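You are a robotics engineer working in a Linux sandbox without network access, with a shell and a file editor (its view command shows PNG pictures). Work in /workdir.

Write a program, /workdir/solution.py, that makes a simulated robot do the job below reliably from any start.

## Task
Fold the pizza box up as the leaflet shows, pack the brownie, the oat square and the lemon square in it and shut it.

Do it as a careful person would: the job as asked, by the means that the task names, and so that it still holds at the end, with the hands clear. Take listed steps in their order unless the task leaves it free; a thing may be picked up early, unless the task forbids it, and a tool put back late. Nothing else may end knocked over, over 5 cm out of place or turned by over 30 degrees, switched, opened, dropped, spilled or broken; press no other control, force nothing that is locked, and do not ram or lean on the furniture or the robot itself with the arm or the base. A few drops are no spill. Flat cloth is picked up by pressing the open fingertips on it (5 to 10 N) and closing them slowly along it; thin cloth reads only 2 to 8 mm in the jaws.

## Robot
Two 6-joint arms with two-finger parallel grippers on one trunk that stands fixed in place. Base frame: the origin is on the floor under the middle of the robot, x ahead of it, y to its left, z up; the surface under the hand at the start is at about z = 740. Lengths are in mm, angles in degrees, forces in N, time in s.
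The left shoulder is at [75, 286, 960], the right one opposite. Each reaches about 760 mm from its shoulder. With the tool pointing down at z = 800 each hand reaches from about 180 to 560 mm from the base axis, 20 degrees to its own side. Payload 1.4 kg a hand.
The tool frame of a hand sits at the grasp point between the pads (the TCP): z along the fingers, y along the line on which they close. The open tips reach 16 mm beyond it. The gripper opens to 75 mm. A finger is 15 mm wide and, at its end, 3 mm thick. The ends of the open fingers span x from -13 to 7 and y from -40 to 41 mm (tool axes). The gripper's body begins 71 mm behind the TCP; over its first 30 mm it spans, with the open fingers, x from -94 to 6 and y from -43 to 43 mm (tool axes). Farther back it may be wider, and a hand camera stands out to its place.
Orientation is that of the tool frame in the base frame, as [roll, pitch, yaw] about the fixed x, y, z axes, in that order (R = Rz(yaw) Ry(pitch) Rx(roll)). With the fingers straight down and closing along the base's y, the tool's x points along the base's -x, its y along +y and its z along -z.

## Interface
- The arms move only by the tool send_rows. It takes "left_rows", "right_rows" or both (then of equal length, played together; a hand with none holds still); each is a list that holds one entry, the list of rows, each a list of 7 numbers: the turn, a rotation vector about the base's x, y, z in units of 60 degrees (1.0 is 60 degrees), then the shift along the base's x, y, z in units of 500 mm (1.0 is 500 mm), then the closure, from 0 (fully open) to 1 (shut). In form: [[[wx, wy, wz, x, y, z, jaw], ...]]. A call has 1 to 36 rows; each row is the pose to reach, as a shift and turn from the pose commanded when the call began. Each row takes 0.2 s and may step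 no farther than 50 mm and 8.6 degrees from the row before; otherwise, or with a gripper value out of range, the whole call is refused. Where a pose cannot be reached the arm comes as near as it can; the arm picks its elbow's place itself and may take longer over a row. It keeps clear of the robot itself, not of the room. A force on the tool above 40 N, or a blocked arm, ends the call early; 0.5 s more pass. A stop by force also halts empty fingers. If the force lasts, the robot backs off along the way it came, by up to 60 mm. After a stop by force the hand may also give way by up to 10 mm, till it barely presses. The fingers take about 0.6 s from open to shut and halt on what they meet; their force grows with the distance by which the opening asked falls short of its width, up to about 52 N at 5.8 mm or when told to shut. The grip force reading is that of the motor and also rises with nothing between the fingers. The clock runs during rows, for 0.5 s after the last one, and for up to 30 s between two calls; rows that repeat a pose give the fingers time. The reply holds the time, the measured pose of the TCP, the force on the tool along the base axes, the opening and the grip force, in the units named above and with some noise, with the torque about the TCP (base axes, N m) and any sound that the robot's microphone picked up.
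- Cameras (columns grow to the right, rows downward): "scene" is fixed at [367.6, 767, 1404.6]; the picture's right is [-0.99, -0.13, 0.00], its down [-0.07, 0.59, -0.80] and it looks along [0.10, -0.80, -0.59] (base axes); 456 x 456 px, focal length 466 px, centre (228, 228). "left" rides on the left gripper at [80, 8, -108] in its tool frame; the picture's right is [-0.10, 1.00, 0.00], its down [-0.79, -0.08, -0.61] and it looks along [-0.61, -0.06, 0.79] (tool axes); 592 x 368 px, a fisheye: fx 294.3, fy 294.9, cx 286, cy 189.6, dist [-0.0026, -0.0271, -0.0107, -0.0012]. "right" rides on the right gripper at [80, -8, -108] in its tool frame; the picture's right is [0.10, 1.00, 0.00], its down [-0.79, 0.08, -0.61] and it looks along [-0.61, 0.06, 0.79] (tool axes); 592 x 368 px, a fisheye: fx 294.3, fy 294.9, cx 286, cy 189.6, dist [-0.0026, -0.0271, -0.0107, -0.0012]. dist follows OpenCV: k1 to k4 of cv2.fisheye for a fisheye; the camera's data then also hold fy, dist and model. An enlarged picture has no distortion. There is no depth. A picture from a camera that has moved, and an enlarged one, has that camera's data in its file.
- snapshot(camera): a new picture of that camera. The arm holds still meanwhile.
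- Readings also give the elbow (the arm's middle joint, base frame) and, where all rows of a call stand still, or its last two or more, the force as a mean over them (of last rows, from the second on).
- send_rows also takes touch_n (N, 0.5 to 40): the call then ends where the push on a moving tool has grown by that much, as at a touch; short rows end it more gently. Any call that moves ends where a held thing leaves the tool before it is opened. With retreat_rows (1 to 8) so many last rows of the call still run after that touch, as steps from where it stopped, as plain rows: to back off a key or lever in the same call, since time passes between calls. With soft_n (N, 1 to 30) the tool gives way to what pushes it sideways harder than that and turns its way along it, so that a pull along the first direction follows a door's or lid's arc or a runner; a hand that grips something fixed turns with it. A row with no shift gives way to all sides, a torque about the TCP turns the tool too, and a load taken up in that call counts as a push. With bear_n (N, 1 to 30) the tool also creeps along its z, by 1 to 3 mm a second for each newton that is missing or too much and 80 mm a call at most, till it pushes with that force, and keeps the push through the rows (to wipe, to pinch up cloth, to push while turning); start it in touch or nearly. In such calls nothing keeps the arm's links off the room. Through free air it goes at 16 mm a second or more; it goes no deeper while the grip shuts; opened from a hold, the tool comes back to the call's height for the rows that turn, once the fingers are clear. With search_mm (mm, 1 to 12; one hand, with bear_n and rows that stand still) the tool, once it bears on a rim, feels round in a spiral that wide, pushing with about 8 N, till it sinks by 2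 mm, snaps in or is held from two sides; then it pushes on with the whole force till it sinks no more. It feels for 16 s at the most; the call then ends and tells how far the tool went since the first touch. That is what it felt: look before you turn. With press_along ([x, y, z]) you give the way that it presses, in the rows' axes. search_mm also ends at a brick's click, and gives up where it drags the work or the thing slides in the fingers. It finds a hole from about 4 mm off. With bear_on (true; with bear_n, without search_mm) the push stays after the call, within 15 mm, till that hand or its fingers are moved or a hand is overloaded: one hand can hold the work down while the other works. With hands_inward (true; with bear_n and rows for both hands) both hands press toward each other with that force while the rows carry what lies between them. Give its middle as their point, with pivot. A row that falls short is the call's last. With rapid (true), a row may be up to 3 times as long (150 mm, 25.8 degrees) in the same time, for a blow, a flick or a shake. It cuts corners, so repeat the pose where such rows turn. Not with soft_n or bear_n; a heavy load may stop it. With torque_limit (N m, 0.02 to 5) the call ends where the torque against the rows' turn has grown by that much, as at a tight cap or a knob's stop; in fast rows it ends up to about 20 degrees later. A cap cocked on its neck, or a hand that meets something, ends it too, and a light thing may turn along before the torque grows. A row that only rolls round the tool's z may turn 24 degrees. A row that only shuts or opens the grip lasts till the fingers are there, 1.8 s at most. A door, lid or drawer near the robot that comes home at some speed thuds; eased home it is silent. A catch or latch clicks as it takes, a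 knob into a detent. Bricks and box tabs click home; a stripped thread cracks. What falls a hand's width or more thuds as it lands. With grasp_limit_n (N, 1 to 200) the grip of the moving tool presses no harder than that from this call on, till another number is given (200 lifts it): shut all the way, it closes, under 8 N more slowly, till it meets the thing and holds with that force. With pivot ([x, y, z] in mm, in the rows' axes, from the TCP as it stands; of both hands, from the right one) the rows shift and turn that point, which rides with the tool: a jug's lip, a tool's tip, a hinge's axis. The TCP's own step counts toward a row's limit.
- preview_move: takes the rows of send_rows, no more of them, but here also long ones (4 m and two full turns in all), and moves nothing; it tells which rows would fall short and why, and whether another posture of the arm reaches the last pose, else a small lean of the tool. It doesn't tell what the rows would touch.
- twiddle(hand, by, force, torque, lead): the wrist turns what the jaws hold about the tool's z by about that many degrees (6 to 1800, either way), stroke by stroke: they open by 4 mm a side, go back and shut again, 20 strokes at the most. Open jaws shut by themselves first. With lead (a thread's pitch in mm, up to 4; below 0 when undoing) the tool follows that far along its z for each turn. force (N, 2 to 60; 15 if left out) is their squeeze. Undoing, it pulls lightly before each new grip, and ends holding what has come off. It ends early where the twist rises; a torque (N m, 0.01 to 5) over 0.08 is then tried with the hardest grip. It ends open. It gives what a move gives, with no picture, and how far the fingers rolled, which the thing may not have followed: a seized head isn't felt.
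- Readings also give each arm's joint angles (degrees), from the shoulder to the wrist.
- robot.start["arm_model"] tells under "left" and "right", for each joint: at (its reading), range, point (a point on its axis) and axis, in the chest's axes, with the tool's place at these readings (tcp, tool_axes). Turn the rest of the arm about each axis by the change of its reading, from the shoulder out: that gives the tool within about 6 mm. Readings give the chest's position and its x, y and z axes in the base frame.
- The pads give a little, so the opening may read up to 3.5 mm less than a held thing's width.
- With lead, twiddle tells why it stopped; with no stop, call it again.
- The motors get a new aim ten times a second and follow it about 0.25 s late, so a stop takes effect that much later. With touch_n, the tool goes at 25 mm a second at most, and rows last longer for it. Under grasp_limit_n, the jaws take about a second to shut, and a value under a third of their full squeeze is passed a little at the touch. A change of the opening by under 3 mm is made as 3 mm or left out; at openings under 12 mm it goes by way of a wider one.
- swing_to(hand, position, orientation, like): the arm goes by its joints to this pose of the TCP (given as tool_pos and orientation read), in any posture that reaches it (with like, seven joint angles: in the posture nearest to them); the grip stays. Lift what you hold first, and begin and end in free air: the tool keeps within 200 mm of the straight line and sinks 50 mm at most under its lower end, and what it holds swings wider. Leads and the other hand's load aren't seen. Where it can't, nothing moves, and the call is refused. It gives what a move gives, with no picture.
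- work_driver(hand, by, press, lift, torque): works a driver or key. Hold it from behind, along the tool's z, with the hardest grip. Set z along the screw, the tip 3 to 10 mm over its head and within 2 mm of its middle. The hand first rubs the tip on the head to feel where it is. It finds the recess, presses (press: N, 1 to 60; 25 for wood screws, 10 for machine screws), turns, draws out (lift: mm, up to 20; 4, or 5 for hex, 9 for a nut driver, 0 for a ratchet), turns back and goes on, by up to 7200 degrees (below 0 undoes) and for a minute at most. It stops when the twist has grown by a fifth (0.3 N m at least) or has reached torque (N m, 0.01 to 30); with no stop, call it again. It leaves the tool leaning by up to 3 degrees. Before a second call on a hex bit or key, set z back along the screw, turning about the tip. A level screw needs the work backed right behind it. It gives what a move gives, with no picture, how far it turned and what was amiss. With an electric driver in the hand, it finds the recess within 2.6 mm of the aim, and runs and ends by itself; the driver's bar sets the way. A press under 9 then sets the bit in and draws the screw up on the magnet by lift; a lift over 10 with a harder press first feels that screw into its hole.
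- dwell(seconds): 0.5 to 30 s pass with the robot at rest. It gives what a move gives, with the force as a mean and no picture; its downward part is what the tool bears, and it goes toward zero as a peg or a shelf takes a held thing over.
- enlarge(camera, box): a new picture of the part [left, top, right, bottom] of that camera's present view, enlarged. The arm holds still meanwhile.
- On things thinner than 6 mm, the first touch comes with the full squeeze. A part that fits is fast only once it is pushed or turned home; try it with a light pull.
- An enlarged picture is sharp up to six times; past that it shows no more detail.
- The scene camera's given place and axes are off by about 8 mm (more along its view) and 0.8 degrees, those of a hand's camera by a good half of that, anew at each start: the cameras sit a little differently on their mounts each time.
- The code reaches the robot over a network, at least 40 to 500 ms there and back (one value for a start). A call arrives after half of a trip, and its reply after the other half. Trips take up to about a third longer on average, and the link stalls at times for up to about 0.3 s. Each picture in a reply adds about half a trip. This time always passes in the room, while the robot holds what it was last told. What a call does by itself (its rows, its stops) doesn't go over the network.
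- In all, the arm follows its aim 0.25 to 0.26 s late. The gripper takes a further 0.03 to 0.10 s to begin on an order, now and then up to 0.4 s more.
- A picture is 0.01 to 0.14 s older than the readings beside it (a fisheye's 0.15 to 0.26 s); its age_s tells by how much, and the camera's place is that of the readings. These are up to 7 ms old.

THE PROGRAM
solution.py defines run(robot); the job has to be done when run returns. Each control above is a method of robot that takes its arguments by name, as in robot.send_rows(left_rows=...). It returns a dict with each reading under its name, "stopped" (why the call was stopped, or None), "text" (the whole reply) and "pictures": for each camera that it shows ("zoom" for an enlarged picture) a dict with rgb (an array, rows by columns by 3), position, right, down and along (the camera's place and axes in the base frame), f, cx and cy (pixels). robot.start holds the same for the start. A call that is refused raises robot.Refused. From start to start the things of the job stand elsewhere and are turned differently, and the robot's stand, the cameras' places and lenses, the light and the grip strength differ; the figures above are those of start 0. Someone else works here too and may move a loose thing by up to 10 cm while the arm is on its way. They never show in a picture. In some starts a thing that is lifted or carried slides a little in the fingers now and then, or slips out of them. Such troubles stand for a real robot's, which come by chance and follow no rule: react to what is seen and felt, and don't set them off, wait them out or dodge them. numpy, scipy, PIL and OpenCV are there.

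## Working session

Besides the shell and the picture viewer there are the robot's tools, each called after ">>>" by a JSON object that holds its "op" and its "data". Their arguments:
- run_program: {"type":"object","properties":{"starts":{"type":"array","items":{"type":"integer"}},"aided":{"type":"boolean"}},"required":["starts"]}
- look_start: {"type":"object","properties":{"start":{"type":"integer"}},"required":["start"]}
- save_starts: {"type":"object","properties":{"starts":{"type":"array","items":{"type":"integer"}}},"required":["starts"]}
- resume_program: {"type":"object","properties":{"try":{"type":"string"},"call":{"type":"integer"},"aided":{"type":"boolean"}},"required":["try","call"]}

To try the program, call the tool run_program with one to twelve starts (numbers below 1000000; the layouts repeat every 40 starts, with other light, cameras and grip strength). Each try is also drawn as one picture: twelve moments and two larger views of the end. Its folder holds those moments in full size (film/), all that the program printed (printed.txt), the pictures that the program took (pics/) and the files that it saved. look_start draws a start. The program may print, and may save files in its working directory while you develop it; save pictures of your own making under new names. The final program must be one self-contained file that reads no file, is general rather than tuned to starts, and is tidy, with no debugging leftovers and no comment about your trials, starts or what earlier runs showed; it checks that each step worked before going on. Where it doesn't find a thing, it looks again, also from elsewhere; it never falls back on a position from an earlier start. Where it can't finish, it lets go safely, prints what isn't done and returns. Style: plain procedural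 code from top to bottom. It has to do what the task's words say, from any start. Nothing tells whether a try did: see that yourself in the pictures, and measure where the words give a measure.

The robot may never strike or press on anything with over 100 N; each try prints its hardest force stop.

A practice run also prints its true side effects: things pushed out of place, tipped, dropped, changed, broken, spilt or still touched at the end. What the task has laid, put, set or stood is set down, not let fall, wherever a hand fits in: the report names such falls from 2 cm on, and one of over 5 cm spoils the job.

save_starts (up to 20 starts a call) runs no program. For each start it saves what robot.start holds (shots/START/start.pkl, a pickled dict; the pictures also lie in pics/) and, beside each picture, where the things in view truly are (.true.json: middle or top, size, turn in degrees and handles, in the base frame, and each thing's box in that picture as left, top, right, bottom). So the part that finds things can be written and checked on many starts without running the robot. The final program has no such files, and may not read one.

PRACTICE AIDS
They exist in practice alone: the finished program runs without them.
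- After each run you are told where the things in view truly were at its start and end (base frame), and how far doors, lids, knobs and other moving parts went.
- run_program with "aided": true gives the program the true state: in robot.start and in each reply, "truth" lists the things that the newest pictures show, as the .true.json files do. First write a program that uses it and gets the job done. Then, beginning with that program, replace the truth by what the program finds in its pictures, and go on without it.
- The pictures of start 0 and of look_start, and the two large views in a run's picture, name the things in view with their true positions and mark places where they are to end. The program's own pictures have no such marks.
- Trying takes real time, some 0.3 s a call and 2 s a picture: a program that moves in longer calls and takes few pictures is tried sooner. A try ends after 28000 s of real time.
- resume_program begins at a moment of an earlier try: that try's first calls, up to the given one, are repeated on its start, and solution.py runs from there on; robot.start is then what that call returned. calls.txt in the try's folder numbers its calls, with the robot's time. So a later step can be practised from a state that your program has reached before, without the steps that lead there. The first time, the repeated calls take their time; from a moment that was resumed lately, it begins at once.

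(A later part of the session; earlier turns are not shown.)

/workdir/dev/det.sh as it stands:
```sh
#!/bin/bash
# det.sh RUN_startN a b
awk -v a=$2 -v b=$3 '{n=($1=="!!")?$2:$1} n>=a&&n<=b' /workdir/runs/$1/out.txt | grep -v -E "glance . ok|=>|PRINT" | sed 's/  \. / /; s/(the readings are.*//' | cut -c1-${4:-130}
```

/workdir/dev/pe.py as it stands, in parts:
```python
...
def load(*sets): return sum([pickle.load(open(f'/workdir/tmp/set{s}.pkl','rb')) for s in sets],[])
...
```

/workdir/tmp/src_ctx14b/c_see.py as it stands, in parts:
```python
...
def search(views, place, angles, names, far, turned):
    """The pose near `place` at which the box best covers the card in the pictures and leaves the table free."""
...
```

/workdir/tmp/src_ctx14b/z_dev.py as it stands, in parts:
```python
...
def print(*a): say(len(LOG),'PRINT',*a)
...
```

```bash
cd /workdir; python3 dev/sum2.py 070 3-4 | cut -c1-700; bash dev/det.sh 071_start40 231 284 150
```

```text
[13] |3@265 D 272l {fw18,wt1,iw1} D 286r {fw90,wt84/73,iw96/106} 302r BAD.83d1,3,-1{fw80/90,wt42/78,iw58/101} |4@319 D {wt84/78} 327l BAD.70d2,-2,-0{wt84/78,lf10/5} 337l {wt84/78,lf40} 359l {wt84/78,lf45} D {wt84/78} 373l {wt84/78,lf55} 380l {wt84/78,lf75} 387l {wt84/78,lf103} 396l {wt84/78,rlw5} 406l {wt84/78,rlw34} 424l {wt84/78,rlw57} 431l {wt84/78,llw36} 449l {wt84/78,llw58}
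[17] |3@325 D 332l(10) BAD.81d-2,2,-0{fw10/17,wt6/1,iw10/1,lfe66/74} D 346r 355!the inner wall is not down BAD.81d1,-0,-1{fw51,wt25/50,iw34/3,lfe72/86} 360r BAD.64d-0,-5,1{fw51,wt17/24,iw23/2,ls83/66,rs82/66} 381r 391!the inner wall is not down BAD.40d-19,3,-2{fw89/53,wt84/43,iw96/3,ls90/83,rs90/82} 396r 410!the inner wall is not down BAD.58d0,-0,-0{fw53,wt15/26,iw20/2,rs82/66,rfe86/77} D 425r 434!the inner wall is not down BAD.70d-3,4,-1{fw53,wt25/51,iw35/6,rs77/82,rfe78/86} 439r 455!the inner wall is not down BAD.68d0,0,-0{fw53,wt22,iw24/5,rs82/66,rfe86/78} 462 Unfinished: the front wall does not lock |4@462 D 470l {lf47} 492l {lf54} 499l {lf73} 506l {lf103} 515l {rlw0} 525l {ls77/82,rlw0}
[2] |3@262 262l BAD.81d-1,-2,1{fw9/18,wt7/1,iw10/1} 270r 279!the inner wall is not down BAD.76d1,1,-0{fw51,wt21/55,iw32} D D D 306r clickclick |4@322 D 330l {lf0/5} 340l {lf66} 362l BAD.75d4,-3,1{lf88/103} 371l {rlw0} 381l {rlw0} 391l {rlw0} 401l {rlw0} 411l {rlw0} 421l {rlw0} 431l {rlw0} 441l {rlw0} 451l {rlw0} D 468l {rlw5/0} 478l {rlw0} 488l {rlw0} 498l {rlw0} 508l BAD.66d1,-3,-0{rlw5/0} <run_path>.Unfinished: the right lid wing does not stay folded 518 end t1410 cpu865
[21]
[24]
[30]
[34] |3@219 D 226l {fw18,wt1,iw0} D 240r clickclick |4@256 D 264l BAD.83d0,-0,-0{lf2/8} 274l {lf60} 296l {lf75} 303l {lf103} 312l {rlw4} 322l {rlw10} 332l {rlw44} 350l {rlw52} 357l {llw38} 375l {llw58}
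[36] |3@245 D 252l {fw18,wt1,iw1} 259r clickclick |4@275 D 283l {lf5} 293l {lf63} 315l {lf77} 322l BAD.84d1,1,0{lf88/103} 331l BAD.73d0,2,-0{rlw2/10} 341l {rlw40} 359l {rlw40} D 373l {rlw40} 380l {rlw40} 387l {rlw40} D 401l {rlw40} 408l {rlw41} D 422l {rlw41} 429l {rlw42} 436l {rlw42} D 450l {rlw43} 457l {rlw53} 464l {llw35} 482l {llw57}
[39] |3@283 D 290l {fw17,wt1,iw1} 297r 306!the inner wall is not down BAD.77d-0,-3,0{fw51,wt15,iw23/6} D 319r 328!the inner wall is not down BAD.28d-27,1,-2{fw76/63,wt55/15,iw75/6,ls80/67,rs77/64} D 341r 350!the inner wall is not down BAD.77d-1,-3,-0{fw63,wt19/33,iw27/6} 355r clickclick {wt84/90,iw96/89} |4@372 D {wt84/90,iw96/89} 380l {wt84/90,iw96/89,lf0/5} 390l {wt84/90,iw96/89,lf48} 412l {wt84/90,iw96/89,lf70} 419l {wt84/90,iw96/89,lf103} 428l BAD.71d1,2,-0{wt84/90,iw96/89,rlw-4/2} 438l {wt84/90,iw96/89,rlw7} D {wt84/90,iw96/90} 456l {wt84/90,iw96/90,rlw41} 475l {wt84/90,iw96/90,rlw52} 482l {wt84/90,iw96/90,llw10} 492l {wt84/90,iw96/90,llw42} 510l {wt84/90,iw96/90,llw58}
[8] |3@212 212l {fw19,wt1,iw1} D 226r 235!the inner wall is not down BAD.73d4,1,-1{fw47/52,wt14/52,iw18/7} 240r 254!the inner wall is not down BAD.71d1,2,0{fw51,wt24,iw28/7,rs82/66,rfe85/74} 261r BAD.82d1,1,-0{fw52,wt21/39,iw29/75,rs75/84,rfe74/84} 278r BAD.79d2,1,-0{fw52,wt26/39,iw35/75} 295r clickclick {wt84/78} |4@312 D {wt84/78} 320l BAD.87d2,1,-1{wt84/78,lf9/4} 330l 348!stopped in row 25 (left hand): the arm was BAD.81d1,1,-1{wt84/78,lf45/39} 353l {wt84/78,lf65} 363l BAD.82d3,0,-0{wt84/78,lf95/103} 372l {wt84/78,rlw5/0} 382l {wt84/78,rlw0} 392l {wt84/78,rlw5/0} 402l {wt84/78,rlw0} 412l {wt84/78,rlw0} 422l {wt84/78,rlw0} 432l {wt84/78,rlw0} 442l {wt84/78,rlw0} 452l {wt84/78,rlw0} 462l {w
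231 look l q0.70 d-0,0,0 lfe82/88 rs86/86 rbe86/84 | 422,93,-99 
231 ===== locking the front wall cpu60
231 planned left score 29 n1 cpu0 t648 423,91,-99
234  l -78,-15,20 e0,-3,-1 F0,-0,-1 w2.1 | 423,95,-99 ls89
235  l -78,-49,61 e0,-3,-1 F-0,-0,-1 w2.1 | 393,102,-98 t44 bw-2 fw43
236  l -78,-15,85 e1,-1,-1 F-0,1,4 w35.0 | 418,96,-99 bw-0 fw18 ls86
238 look l q0.88 d2,3,-0 fw17/18 wt2/1 iw3/0 | 418,96,-99 
238 planned right score 30 n1 cpu4 t673 421,97,-99
241  l -35,10,3 e-0,4,0 F1,1,-22 w0.0 | 418,96,-99 
244  r 35,-53,56 e-0,-24,1 F-2,3,-12 w61.9 | 418,96,-99 fw91 iw2 lfe94 rfe93 wt36
245  r 35,-73,17 e-2,-0,37 F-14,5,-27 w8.0 | 419,96,-99 lfe98 rfe97 wt74
246  r 35,-73,17 e-2,3,36 F-13,4,-26 w0.0 | 419,97,-99 wt78
247  l -35,13,73 e-1,-0,-0 F-0,0,2 w0.0 | 428,114,-100 
248  l -35,13,143 e-1,1,-0 F0,0,1 w0.0 | 429,114,-100 
249  r 32,-77,89 e-2,-2,2 F1,1,1 w0.0 | 441,100,-95 fw53 lfe88 rfe87 wt45
252 look r q0.77 d-3,2,1 fw51/52 wt47/45 iw5/2 lfe82/88 | 457,95,-93 
252 planned left score 30 n1 cpu3 t720 455,95,-92
255  r 35,50,3 e1,0,3 F-0,1,-13 w0.0 | 457,95,-92 
258  l -35,-53,56 e-2,-4,-4 F-0,-1,-5 w61.9 | 457,95,-92 fw73 iw12 ls90 rfe89 rs90 wt94
259  l -35,-73,17 e-1,4,4 F3,1,-10 w8.8 | 458,95,-92 fw90 iw108 lfe90 ls88 wt72
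260  l -35,-73,17 e-1,4,4 F3,1,-10 w8.8 | 458,95,-92 
261  r 34,49,73 e2,2,-2 F1,-0,2 w0.0 | 458,95,-92 
263  r 48,-75,52 e1,1,1 F-0,0,-16 w0.0 | 458,95,-92 
264  r 48,-75,102 e2,2,1 F1,0,1 w0.0 | 458,94,-92 
266  l -32,-77,89 e0,-1,1 F-1,-0,2 w34.6 | 462,94,-93 fw52 iw63 lfe88 ls87 rfe87 wt50
268 look l q0.81 d0,1,0 fw51/52 wt51/50 iw62/62 lfe82/88 | 462,94,-93 
268 planned right score 30 n1 cpu5 t771 463,93,-93
271  l -35,10,3 e-0,6,-1 F1,1,-19 w0.0 | 460,93,-92 
274  r 35,-84,42 e6,-1,-3 F0,3,1 w46.5 | 461,92,-92 fw91 lfe92 rfe92
275  r 35,-73,17 e12,-3,-11 F-2,-0,-3 w9.1 | 460,93,-92 iw109 lfe90 ls88 rfe90 rs88 wt72
276  r 35,-73,17 e12,-3,-11 F-2,-0,-3 w9.1 | 460,93,-92 
277  l -35,10,73 e-1,0,-0 F-1,0,3 w0.0 | 461,93,-93 
279  l -48,-75,52 e-1,4,-2 F1,2,-24 w0.0 | 461,93,-93 iw106 wt74
280  l -48,-75,102 e-0,2,1 F-1,0,1 w0.0 | 461,93,-93 
282  r 32,-77,89 e-0,-1,-1 F2,-1,4 w35.0 | 464,94,-94 iw104
284 look r q0.86 d-2,2,0 fw89/90 wt84/74 iw96/104 | 464,94,-94 
284 ===== creasing the lid's wings and flap cpu88
284 drag 463,94,-94 -> 258,130,-90
```

```bash
cd /workdir; bash dev/det.sh 071_start48 246 272 150; echo; bash dev/det.sh 071_start78 336 369 150; diff tmp/src_ctx13/e_fold.py src/e_fold.py | head -150
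```

```text
246 look l q0.90 d-2,-1,-0 fw19/18 wt0/1 iw0/0 | 399,153,-91 
246 planned right score 19 n1 cpu3 t687 399,152,-91
249  l 0,30,3 e-2,4,4 F1,-0,-23 w0.0 | 399,153,-91 bw0
252  r 35,-53,56 e-2,-26,2 F-2,3,-11 w62.0 | 399,153,-91 fw91 iw9 lfe102 rfe98 wt16
253  r 35,-73,17 e21,-31,-14 F-5,4,-9 w6.6 | 399,153,-91 iw7 lfe95 ls84 rfe94
254  r 35,-73,17 e16,-23,-14 F-3,2,-5 w0.0 | 399,153,-91 iw10 wt18
255  l -0,32,73 e-2,3,3 F0,-0,-1 w0.0 | 449,157,-88 fw70 iw2 lfe87 rfe87 wt8
256  l -0,32,143 e-3,0,-0 F-0,-0,0 w0.0 | 449,157,-88 
257  r 32,-77,89 e1,-5,-1 F3,-1,5 w0.0 | 450,161,-89 fw56
260 look BAD r q0.73 d1,1,-1 fw42/51 wt52/7 iw8/1 | 450,159,-88 fw51
262 look r q0.91 d1,0,-1 fw51/51 wt4/7 iw4/1 | 450,159,-88 
262 planned right score 30 n1 cpu2 t738 453,159,-88
266  l 0,30,3 e2,3,5 F1,0,-21 w0.0 | 450,159,-88 
269  r 35,-53,56 e6,-32,-19 F0,2,-6 w61.6 | 450,159,-88 fw92 iw7 lfe104 rfe101 rs82 wt23
270  r 35,-73,17 e18,-30,-13 F-4,3,-7 w8.2 | 450,159,-88 iw5 lfe92 rfe92 wt19
271  r 35,-73,17 e18,-28,-15 F-3,3,-5 w0.0 | 450,159,-88 
272  l 2,34,73 e2,3,1 F0,-0,-0 w0.0 | 450,159,-88 

336 look l q0.85 d0,1,-0  | 396,212,-78 
336 planned right score 9 n12 cpu7 t975 397,212,-79
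339  l 0,30,3 e-2,3,2 F2,1,-22 w0.0 | 396,212,-78 
342  r 35,-53,56 e3,-27,-1 F-2,3,-10 w62.1 | 396,212,-78 fw90 rfe90 wt33
343  r 35,-73,17 e-0,-3,38 F-10,6,-19 w6.8 | 396,212,-78 lfe92 wt41
344  r 35,-73,17 e-0,0,39 F-10,5,-18 w0.0 | 396,212,-79 wt37
345  l -0,31,73 e-1,1,1 F-0,-0,1 w0.0 | 401,223,-79 wt33
346  l -0,31,143 e-1,0,1 F-0,-0,1 w0.0 | 401,223,-79 
347  r 32,-77,89 e2,-4,-2 F1,0,1 w0.0 | 424,228,-75 fw60 lfe90 rfe87 wt23
350 look r q0.84 d0,2,0 fw51/52 wt24/22 iw2/1 | 440,226,-73 fw52
352 look BAD r q0.84 d-0,2,0 fw54/52 wt8/22 iw11/1 | 440,226,-73 
352 planned right score 29 n1 cpu1 t1016 440,227,-73
356  l 0,30,3 e0,4,2 F2,1,-23 w0.0 | 440,226,-73 
359  r 35,-53,56 e7,-4,-9 F-0,-1,-5 w62.2 | 440,225,-73 fw89 iw10 rfe90 wt96
360  r 35,-73,17 e8,2,-3 F-2,0,-4 w8.5 | 440,226,-73 iw111 wt69
361  r 35,-73,17 e9,2,-3 F-2,-0,-3 w9.2 | 440,226,-73 
362  l 0,31,73 e3,-3,1 F-1,-0,2 w0.0 | 440,226,-73 
!! 364 heard: click, click
364  l -48,-75,52 e-1,5,-3 F-0,1,-27 w0.0 | 439,226,-73 iw96 wt85
365  l -48,-75,102 e-1,1,0 F-1,0,2 w0.0 | 439,226,-73 
367  r 32,-77,89 e3,-0,-4 F2,-2,4 w35.2 | 439,226,-73 
369 look r q0.75 d-1,1,-0  | 439,226,-73 
369 ===== creasing the lid's wings and flap cpu191
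369 drag 438,226,-74 -> 255,226,-90
136,139c136,139
< # Each of them: the middle of its crease, its length, the least angle at which it is to rest and the fold that gives it.
< FLAPS = {'left side': ((-76.5, 0), 45.4, 81, 168), 'right side': ((76.5, 0), 45.4, 81, 168),
<          'left lid wing': ((-72, 215), 37.8, 51, 115), 'right lid wing': ((72, 215), 37.8, 51, 115),
<          'lid flap': ((0, 280.4), 38.1, 89, 173)}
---
> # Each of them: the middle of its crease, its length, the least and the best angle for it to rest at, and its last fold.
> FLAPS = {'left side': ((-76.5, 0), 45.4, 85, 87.5, 168), 'right side': ((76.5, 0), 45.4, 85, 87.5, 168),
>          'left lid wing': ((-72, 215), 37.8, 48, 57, 115), 'right lid wing': ((72, 215), 37.8, 48, 57, 115),
>          'lid flap': ((0, 280.4), 38.1, 89, 103, 173)}
147c147
<                 length=FLAPS[name][1], side=side, R=R, heel=-4 * np.sign(pitch), tilts=(30, 45, 48, 57)[:3 + (name == 'lid flap')])
---
>                 length=FLAPS[name][1], side=side, R=R, heel=-4 * np.sign(pitch), soft='lid' in name)
156c156
< def ratchet(hand, g, start, slope):
---
> def ratchet(hand, g, start, slope, squeeze):
158,159c158,160
<     L = g['length']
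<     wide = L + 13
---
>     L, wide = g['length'], g['length'] + 13
>     steepest = max(tilt for tilt in (48, 51, 54, 57) if tilt < 50 or merit(hand, [astride(g, 8, 1.5, tilt, L, L, 17)])[0] > 0)
>     tilts = (30, 45, 48, steepest)[sum(start > angle for angle in (12, 20, 30)):3 + g['soft']]
166c167
<     for tilt in g['tilts'][sum(start > angle for angle in (12, 20, 30)):]:
---
>     for tilt in tilts:
168c169,170
<         work(hand, [astride(g, a - 1, 1.5, level, L, 0, 17, 2)], wait=5, grasp_limit_n=10)
---
>         work(hand, [astride(g, a - 1, 1.5, level, L, 0, 17, 2)], wait=5,
>              grasp_limit_n=squeeze * (6.5 if g['soft'] and start < 3 and tilt < 40 else 10))
170c172
<         work(hand, [astride(g, a, 1.5, tilt, span, 0, 17)], swing=5)
---
>         work(hand, [astride(g, a, 1.5, tilt, span, 0, 17, 2 * (tilt < 40))], swing=5)
173c175
<         if slipped or tilt == g['tilts'][-1]:
---
>         if slipped or tilt == tilts[-1]:
214c216
< def stroke(hand, g, start, end):
---
> def stroke(hand, g, start, end, dwell=0):
217,218c219,220
<     work(hand, lift[1:], swing=5, grasp_limit_n=11)
<     work(hand, fold, wait=50 if end > 170 and len(g['tilts']) > 3 else 1, swing=3, grasp_limit_n=30)
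---
>     work(hand, lift[1:], swing=5, grasp_limit_n=8 if g['soft'] else 11)
>     work(hand, fold, wait=1 + int(5 * dwell), swing=3, grasp_limit_n=30)
223c225
<     plans, (L, _, end) = [(-99,)], FLAPS[name][1:]
---
>     plans, (L, _, _, end) = [(-99,)], FLAPS[name][1:]
230c232
<                    astride(g, 3, 1.5, 48, L, L, 17)] + (lift + fold)[::-4] + back[-3::2]
---
>                    astride(g, 5, 1.5, 48 + 2 * g['soft'], L, L, 17)] + (lift + fold)[::-4] + back[-3::2]
238,240c240,242
<     """Fold a flap beyond its angle, in stages, until it springs back to that angle."""
<     (least, end), slopes = FLAPS[name][2:], [3.8, 3.2, 4.6, 5.5]
<     for _ in range(14):
---
>     """Fold a flap beyond its angle, in stages, until it springs back to that angle. A fold that is held sets further."""
>     (least, best, end), grips = FLAPS[name][2:], cycle([(3.8, 1), (3.2, 0.8), (4.6, 1), (3.8, 0.6), (5.2, 1.4)])
>     for n in range(14):
244,246c246,247
<         if start < (41 if len(g['tilts']) > 3 else 30):
<             attempt(ratchet, hand, g, start, slopes[0])
<             slopes = slopes[1:] + slopes[:1]
---
>         if start < (30 if not g['soft'] else 47 if n % 3 else 41):
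>             attempt(ratchet, hand, g, start, *next(grips))
249,252c250,254
<         elif attempt(stroke, hand, g, start, end):
<             end = min(end + 3, 177)
<         look([range_of(name, -4, 110)], slant=25 * (start < 30))
<         if S['angles'][name] > least:
---
>         else:
>             end += 2 * attempt(stroke, hand, g, start, min(end, 175), np.clip((best - max(start + 1.5, 84)) / 0.7, 0, 10))
>         over = np.clip(min(start + 22, best) + 22, 55, 122)
>         look([range_of(name, -4, 110)], [cosd(over) * np.array([*PANELS[name][2], 0]) + sind(over) * UP])
>         if S['angles'][name] > least - max(n - 6, 0):
263,264c265,269
< def push_way(sx, spin, slant, z=22):
<     """Push a front ear most of the way round with the flat of the shut fingers; and the way back."""
---
> def push_way(sx, twist, slant):
>     """Push a front ear square with the shut fingers, which turn along by `twist`; and the way back.
> 
>     The tips lead, low down and rising, so that the side wall is not pushed over and the ear's corner clears the creases.
>     """
269,273c274,278
<         across = sind(spin + e)
<         girth = max((20 - slant / 2) * across, -(7 + slant / 3) * across) + 5 * abs(cosd(spin + e)) + 1.5
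<         hinge = np.array([sx * (76.5 + 30 * lean), -78.25, z + (2.5 + 42 * lean) * max(sind(e), 0) + up])
<         return pose(hinge + np.interp(e, [70, 100], [40, 48]) * out - girth * ahead, leaning(0, sx * slant, 90 + sx * spin), 0,
<                     F=push * np.interp(e, [0, 50], [0, 2.2]) * ahead)
---
>         spin = np.clip(e, min(twist, 45), twist)
>         R = turn(np.cross(ahead, UP), 12 + slant * max(sind(e - spin), 0)) @ leaning(0, 0, 90 - sx * spin)
>         hinge = np.array([sx * (76.5 + 15 * lean), -78.25, np.interp(e, [0, 30, 105], [11, 14, 27]) + 42 * lean * max(sind(e), 0)])
>         return pose(hinge + 44 * out - np.interp(e - spin, [-50, 0, 30, 60], [9, 5, 8, 13]) * ahead + up * UP, R, 0,
>                     F=push * np.interp(e, [0, 20, 100], [0, 1, 2.6]) * ahead)
275,276c280,281
<     return [at(start, 45), at(start)] + [at(e) for e in np.arange(114, start, -9)[::-1]] + [
<         at(90, 0, 0), at(65, 0, 0), at(38, 0, 0), at(38, 45, 0)]
---
>     return [at(start, 55), at(start)] + [at(e) for e in np.arange(100, start, -9)[::-1]] + [
>         at(80, 0, 0), at(55, 0, 0), at(30, 0, 0), at(30, 50, 0)]
279c284
< def ear_way(sx, sy, start, pitch, end, z=22):
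---
> def ear_way(sx, sy, start, pitch, end):
281,283d285
<     depth = 43 - z
<     edge = 7 + depth * np.tan(np.radians(max(pitch, 0))) if sy > 0 else 6 + (depth - 2) * np.tan(np.radians(41 - pitch))
< 
284a287,288
>         z = np.interp(e, [25, 100, 140], [13, 26, 23])
>         edge = 7 + (43 - z) * np.tan(np.radians(pitch)) if sy > 0 else 6 + (41 - z) * np.tan(np.radians(41 - pitch))
291c295
<         return pose([sx * (inner + w / 2), sy * y, z + (2.5 + r * lean) * max(sind(e), 0) + up],
---
>         return pose([sx * (inner + w / 2), sy * y, z + r * lean * max(sind(e), 0) + up],
295c299
<     sweep = [at(start, 45), at(start)] + [at(e) for e in np.arange(end, start, -8)[::-1]]
---
>     sweep = [at(start, 52), at(start)] + [at(e) for e in np.arange(end, start, -8)[::-1]]
302c306
<     spots = [(-sx * x, -sy * y, 3) for x, y in product((0, 25, 45), (45, 68) if sy < 0 else (45, 108))]
---
>     spots = [(-sx * x, -sy * y, 3) for x, y in product((0, 20, 38), (45, 68) if sy < 0 else (45, 108))]
304,305c308,309
<     pushes = [(push_way(sx, spin, slant), (90 - spin) / 8 + (20 - slant) / 2)
<               for spin, slant in product((90, 70, 50), (0, 10, 20))] if sy < 0 and start < 40 else []
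---
>     pushes = [(push_way(sx, twist, slant), (80 - twist) / 12 + (12 - slant) / 5)
>               for twist, slant in product((80, 60, 45, 32), (12, 0))] if sy < 0 and start < 35 else []
307,308c311,312
<         own = [(*merit(hand, sweep[::2] + release[-2:]), pitch) for pitch in (0, 12, 24)
<                for sweep, release in [ear_way(sx, sy, 45 if pushes else start, pitch, 166)]]
---
>         own = [(*merit(hand, sweep[::2] + release[-2:]), pitch) for pitch in (0, 10, 20)
>                for sweep, release in [ear_way(sx, sy, 40 if pushes else start, pitch, 166)]]
317c321
<                     plans.append((min(min(score, 36) - (pitch / 10 if sy > 0 else (24 - pitch) / 6), clear, ease),
```

```bash
cd /workdir; for r in 070_start34 070_start36 070_start13 070_start2 070_start39 070_start8 071_start40 071_start45 071_start48 071_start53 071_start66 071_start71 071_start78; do echo $r; grep -B6 -A0 -E "^[0-9]+  \. [lr] -?[0-9]+,-53,56" runs/$r/out.txt | grep -E "look|,-53,56" | cut -c1-140; done
```

```text
070_start34
070_start36
070_start13
070_start2
070_start39
070_start8
071_start40
071_start45
071_start48
071_start53
071_start66
071_start71
071_start78
ctx8 (17:45): base error model, wall-clamp drag, plan W written (dev/ed.py = sub/cut helpers for editing src). Run 059 = first whole aided run with W.
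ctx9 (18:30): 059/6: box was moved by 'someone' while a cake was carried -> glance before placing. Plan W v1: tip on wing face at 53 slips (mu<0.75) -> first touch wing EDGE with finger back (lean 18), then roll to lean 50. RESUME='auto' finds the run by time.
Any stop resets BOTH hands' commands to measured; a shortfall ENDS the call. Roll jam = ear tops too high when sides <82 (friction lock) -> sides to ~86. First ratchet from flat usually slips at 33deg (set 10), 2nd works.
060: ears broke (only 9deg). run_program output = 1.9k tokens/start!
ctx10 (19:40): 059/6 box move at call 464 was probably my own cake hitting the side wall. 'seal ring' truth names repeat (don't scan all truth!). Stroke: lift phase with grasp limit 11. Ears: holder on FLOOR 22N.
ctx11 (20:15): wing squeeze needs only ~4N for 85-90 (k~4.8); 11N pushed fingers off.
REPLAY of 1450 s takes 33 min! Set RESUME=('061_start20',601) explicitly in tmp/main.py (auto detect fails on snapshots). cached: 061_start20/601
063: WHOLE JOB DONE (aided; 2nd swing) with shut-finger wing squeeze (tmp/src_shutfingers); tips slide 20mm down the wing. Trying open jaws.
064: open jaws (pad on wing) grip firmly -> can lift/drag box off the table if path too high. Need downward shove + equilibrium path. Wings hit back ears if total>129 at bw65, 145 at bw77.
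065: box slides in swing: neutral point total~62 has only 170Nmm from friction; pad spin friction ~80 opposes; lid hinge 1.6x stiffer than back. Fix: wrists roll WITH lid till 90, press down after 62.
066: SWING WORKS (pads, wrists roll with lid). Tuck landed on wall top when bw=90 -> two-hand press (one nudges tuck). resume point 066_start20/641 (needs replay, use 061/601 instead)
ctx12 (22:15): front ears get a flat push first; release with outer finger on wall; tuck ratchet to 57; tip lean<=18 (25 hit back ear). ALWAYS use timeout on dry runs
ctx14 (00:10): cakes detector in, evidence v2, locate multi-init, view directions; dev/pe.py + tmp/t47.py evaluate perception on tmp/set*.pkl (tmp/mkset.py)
```

```bash
cd /workdir; for r in 070_start34 070_start36 070_start13 070_start2 070_start39 070_start8 071_start40 071_start45 071_start48 071_start53 071_start66 071_start71 071_start78; do echo $r; python3 - $r <<'E'
import sys,re,pickle
L=pickle.load(open('runs/%s/log.pkl'%sys.argv[1],'rb'))
T={};hist=[]
for n,r,st in L:
    T.update({t['name'].replace('pizza box ',''):t['now'] for t in r.get('truth',[]) if 'now' in t});hist.append(dict(T))
k=0
for l in open('runs/%s/out.txt'%sys.argv[1]):
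    if re.search(r'\. +[lr] -?\d+,-53,56',l) and k<2:
        n=int(l.split()[0]);k+=1
        f=lambda a:' '.join('%s%.0f'%(''.join(w[0] for w in m.split()),a[m]) for m in ('front wall','wall top','inner wall','left side','right side','left front ear','right front ear'))
        print('  ',f(hist[n-4]),'->',f(hist[n-2]),'->',f(hist[n-1]),' '.join(l.split()[2:6]))
E
done
```

```text
070_start34
070_start36
070_start13
070_start2
070_start39
070_start8
071_start40
   fw18 wt1 iw0 ls86 rs86 lfe87 rfe86 -> fw18 wt1 iw0 ls86 rs86 lfe87 rfe86 -> fw91 wt36 iw2 ls86 rs85 lfe94 rfe93 r 35,-53,56 e-0,-24,1 F-2,3,-12
   fw52 wt45 iw2 ls86 rs88 lfe88 rfe86 -> fw52 wt45 iw2 ls86 rs88 lfe88 rfe86 -> fw73 wt94 iw12 ls90 rs90 lfe89 rfe89 l -35,-53,56 e-2,-4,-4 F-0,-1,-5
071_start45
   fw18 wt1 iw1 ls83 rs86 lfe85 rfe88 -> fw18 wt1 iw1 ls83 rs86 lfe85 rfe88 -> fw91 wt30 iw1 ls82 rs85 lfe96 rfe102 l -35,-53,56 e-0,-25,0 F1,2,-10
   fw52 wt48 iw1 ls83 rs86 lfe85 rfe89 -> fw52 wt48 iw1 ls83 rs86 lfe85 rfe89 -> fw77 wt89 iw14 ls88 rs89 lfe90 rfe89 r 35,-53,56 e4,-1,-4 F-2,-0,-10
071_start48
   fw18 wt1 iw0 ls86 rs84 lfe86 rfe86 -> fw18 wt1 iw0 ls86 rs84 lfe86 rfe86 -> fw91 wt16 iw9 ls85 rs83 lfe102 rfe98 r 35,-53,56 e-2,-26,2 F-2,3,-11
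   fw51 wt7 iw1 ls84 rs83 lfe87 rfe86 -> fw51 wt7 iw1 ls84 rs83 lfe87 rfe86 -> fw92 wt23 iw7 ls84 rs82 lfe104 rfe101 r 35,-53,56 e6,-32,-19 F0,2,-6
071_start53
   fw17 wt1 iw1 ls85 rs84 lfe84 rfe85 -> fw17 wt1 iw1 ls85 rs84 lfe84 rfe85 -> fw92 wt30 iw1 ls83 rs83 lfe106 rfe105 r 35,-53,56 e0,-21,0 F-1,1,-9
   fw57 wt18 iw1 ls69 rs73 lfe85 rfe86 -> fw57 wt18 iw1 ls69 rs73 lfe85 rfe86 -> fw96 wt27 iw2 ls72 rs73 lfe111 rfe115 r 35,-53,56 e4,-18,0 F-1,1,-9
071_start66
   fw18 wt1 iw-0 ls90 rs84 lfe85 rfe85 -> fw18 wt1 iw-0 ls90 rs84 lfe85 rfe85 -> fw91 wt27 iw1 ls88 rs83 lfe94 rfe92 l -35,-53,56 e-2,-23,0 F2,3,-12
   fw52 wt52 iw1 ls90 rs86 lfe87 rfe86 -> fw52 wt52 iw1 ls90 rs86 lfe87 rfe86 -> fw52 wt52 iw1 ls89 rs86 lfe87 rfe86 l -35,-53,56 e-8,-24,-18 F-0,-0,-1
071_start71
   fw18 wt1 iw0 ls87 rs85 lfe88 rfe86 -> fw18 wt1 iw0 ls87 rs85 lfe88 rfe85 -> fw91 wt23 iw5 ls87 rs84 lfe93 rfe92 r 35,-53,56 e5,-31,-13 F-1,2,-8
   fw48 wt15 iw1 ls84 rs84 lfe89 rfe86 -> fw48 wt15 iw1 ls84 rs84 lfe88 rfe86 -> fw91 wt23 iw2 ls84 rs83 lfe101 rfe100 r 35,-53,56 e3,-24,0 F-2,3,-10
071_start78
   fw18 wt1 iw1 ls87 rs90 lfe89 rfe86 -> fw18 wt1 iw1 ls87 rs90 lfe89 rfe86 -> fw90 wt33 iw1 ls88 rs89 lfe90 rfe90 r 35,-53,56 e3,-27,-1 F-2,3,-10
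   fw51 wt22 iw1 ls87 rs89 lfe90 rfe87 -> fw51 wt22 iw1 ls87 rs89 lfe90 rfe87 -> fw89 wt96 iw10 ls90 rs90 lfe90 rfe90 r 35,-53,56 e7,-4,-9 F-0,-1,-5
```

```bash
cd /workdir; diff tmp/src_ctx13/e_fold.py src/e_fold.py | sed -n '150,300p'; bash dev/det.sh 070_start34 236 256 130;  bash dev/det.sh 070_start36 259 275 130; bash dev/det.sh 070_start13 286 302 130; cat tmp/t_roll.py | head -70
```

```text
<                     plans.append((min(min(score, 36) - (pitch / 10 if sy > 0 else (24 - pitch) / 6), clear, ease),
---
>                     plans.append((min(min(score, 36) - (pitch / 10 if sy > 0 else (20 - pitch) / 8), clear, ease),
324c328
<     sweep, release = ear_way(sx, sy, 45 if push else S['angles'][ear_name(sx, sy)], pitch, end)
---
>     sweep, release = ear_way(sx, sy, 40 if push else S['angles'][ear_name(sx, sy)], pitch, end)
348,349c352,353
< FRONT = [{'front wall': a, 'wall top': 0.42 * b, 'inner wall': 0.58 * b}
<          for a in range(0, 77, 4) for b in range(0, 131, 10) if b < 3 * a + 5]
---
> FRONT = [{'front wall': a, 'wall top': min(share * b, 52), 'inner wall': b - min(share * b, 52)}
>          for a in range(0, 67, 3) for b in range(0, 131, 5) for share in (0.4, 0.9)[:1 + (b > 20)] if b < 3 * a - 30 or b < 6]
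416c420
<         over += [at(*against(front + t * (89 - front), top + t * (last - top)) - [5, 0], w, 1, (f, 0))
---
>         over += [at(*against(front + t * (81 - front), top + t * (last - top)) - [5, 0], w, 1, (f, 0))
418c422
<         over += [at(*strip_point(88, b, 32) - [4 * cosd(b), 0], 62, 1, np.array([cosd(b), -sind(b)]) * (2.5 + b / 18))
---
>         over += [at(*strip_point(80, b, 32) - [4 * cosd(b), 0], 62, 1, np.array([cosd(b), -sind(b)]) * (2.5 + b / 18))
425c429,430
<     down = [at(*strip_point(90, b, 32), min(w, over[-1]['w']), 1, (-g, -f), 2) for b, w, g, f in
---
>     down = [at(*strip_point(np.interp(b, [100, 148], [80 if front + top < 128 else 90, 90]), b, 32), min(w, over[-1]['w']),
>                1, (-g, -f), 2) for b, w, g, f in
477c482
<         look([FRONT], slant=25)
---
>         look([FRONT], slanted(32, (0, 180)))
236  l -80,0,28 e1,-0,1 F1,-0,-6 w2.2 | 392,103,-91 bw0
237  l -76,8,28 e-1,-4,-0 F1,-0,-3 w2.2 | 400,100,-91 
238  l -83,8,83 e1,-0,-1 F-1,0,5 w30.0 | 400,100,-91 
240 look l q0.86 d-1,1,0  | 400,100,-91 
240 planned right score 18 n3 cpu13 t619 399,100,-90
243  l -35,10,3 e-0,4,3 F2,-0,-22 w0.0 | 400,100,-91 
246  r 35,-46,51 e-2,-3,-3 F0,-1,-7 w62.2 | 400,100,-91 fw90 iw17 lfe99 ls90 rfe99 rs90 wt85
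247  r 35,-73,17 e7,2,-1 F-4,1,-8 w8.9 | 400,100,-91 iw110 lfe90 rfe90 wt70
248  r 35,-73,17 e7,2,-1 F-4,1,-8 w9.2 | 400,100,-91 
249  l -34,10,73 e0,1,0 F-0,0,2 w0.0 | 400,100,-91 
!! 251 heard: click, click
251  l -48,-75,52 e-2,6,-0 F1,0,-28 w0.0 | 400,100,-91 iw94 wt87
252  l -48,-75,102 e-1,2,1 F-1,-0,0 w0.0 | 399,100,-91 
254  r 32,-77,89 e1,2,-0 F1,-1,3 w35.1 | 399,100,-91 
256 look r q0.67 d0,3,-0  | 399,100,-91 
256 ===== creasing the lid's wings and flap cpu86
256 drag 400,102,-91 -> 255,130,-90
259 look l q0.89 d-2,3,-0 fw18/18 wt0/1 iw0/1 | 394,167,-77 
259 planned right score 26 n1 cpu3 t676 393,170,-77
262  l -35,10,3 e1,4,2 F1,-0,-22 w0.0 | 394,167,-77 
265  r 35,-46,51 e-2,1,-2 F0,-1,-6 w62.1 | 394,167,-77 fw90 iw19 lfe101 ls89 rfe100 rs89 wt80
266  r 35,-73,17 e5,2,0 F-2,0,-5 w9.1 | 393,167,-78 iw110 lfe90 rfe90 wt70
267  r 35,-73,17 e5,2,0 F-2,0,-5 w9.1 | 393,167,-78 
268  l -37,9,73 e0,-2,0 F-0,1,3 w0.0 | 393,167,-78 
!! 270 heard: click, click
270  l -48,-75,52 e-2,4,-2 F-0,-0,-27 w0.0 | 393,167,-78 iw92 wt88
271  l -48,-75,102 e0,3,0 F-1,0,1 w0.0 | 393,167,-78 
273  r 32,-77,89 e-0,-0,-1 F1,-1,3 w35.4 | 393,167,-78 
275 look r q0.73 d-1,1,-0  | 393,167,-78 
275 ===== creasing the lid's wings and flap cpu77
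275 drag 394,167,-78 -> 255,167,-90
286 look l q0.88 d-2,-1,-0  | 378,184,-67 
286 planned right score 30 n22 cpu20 t765 378,180,-66
289  l 0,30,3 e-0,2,2 F1,-0,-22 w0.0 | 378,184,-67 
292  r 35,-46,51 e1,-4,-7 F0,-1,-5 w62.2 | 378,184,-67 fw84 iw18 lfe89 ls90 rfe90 rs90 wt92
293  r 35,-73,17 e3,2,-0 F-1,-0,-4 w8.8 | 378,184,-67 fw90 iw110 ls88 rs88 wt70
294  r 35,-73,17 e3,2,-0 F-1,-0,-4 w8.8 | 378,184,-67 
295  l -1,29,73 e-0,-1,1 F-0,0,-1 w0.0 | 378,184,-67 
297  l -48,-75,52 e-0,2,1 F1,-0,-26 w0.0 | 378,184,-67 iw107 wt73
298  l -48,-75,102 e1,1,1 F-2,0,2 w0.0 | 378,184,-67 
300  r 32,-77,89 e0,-1,-1 F1,-1,3 w34.9 | 377,184,-67 iw106
302 look r q0.78 d1,2,-0 fw89/90 wt84/73 iw96/106 | 377,184,-67 
302 planned right score 30 n1 cpu7 t811 379,182,-67
import pickle,sys,glob,re
for d in sorted(glob.glob('/workdir/runs/061_*')+glob.glob('/workdir/runs/070_*')):
    out=open(d+'/out.txt').read().split('\n');L=None;k=0
    for i,l in enumerate(out):
        if '=> plan_roll' in l:
            k+=1
            if k>1: break
            j=[j for j in range(i,len(out)) if ' planned ' in out[j]][:1]
            if not j: continue
            j=j[0];rows=[x for x in out[j+1:j+9] if x.split()[1:2]==['.']][:4]
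            L=L or pickle.load(open(d+'/log.pkl','rb'));T={};A={}
            for n,(t,r,st) in enumerate(L[:int(rows[-1].split()[0])]):
                for t in r.get('truth',[]):
                    if 'now' in t: T[''.join(w[0] for w in t['name'].split()[2:])]=t['now']
                A[n+1]=dict(T)
            o=d[14:].replace('_start','/')+' '+out[j].split()[2][0]
            for m,x in enumerate(rows):
                w=x.split();a=A[int(w[0])]
                o+=' | '+(w[5]+' ' if m==0 else w[4]+' '+w[5]+' ' if m<3 else w[6]+' ')+' '.join(f"{a.get(n,0):.0f}" for n in (('ls','rs','lfe','rfe') if m==0 else ('fw','wt','iw','ls','rs','lfe','rfe') if m<3 else ('fw','wt','iw')))
            print(o)
```

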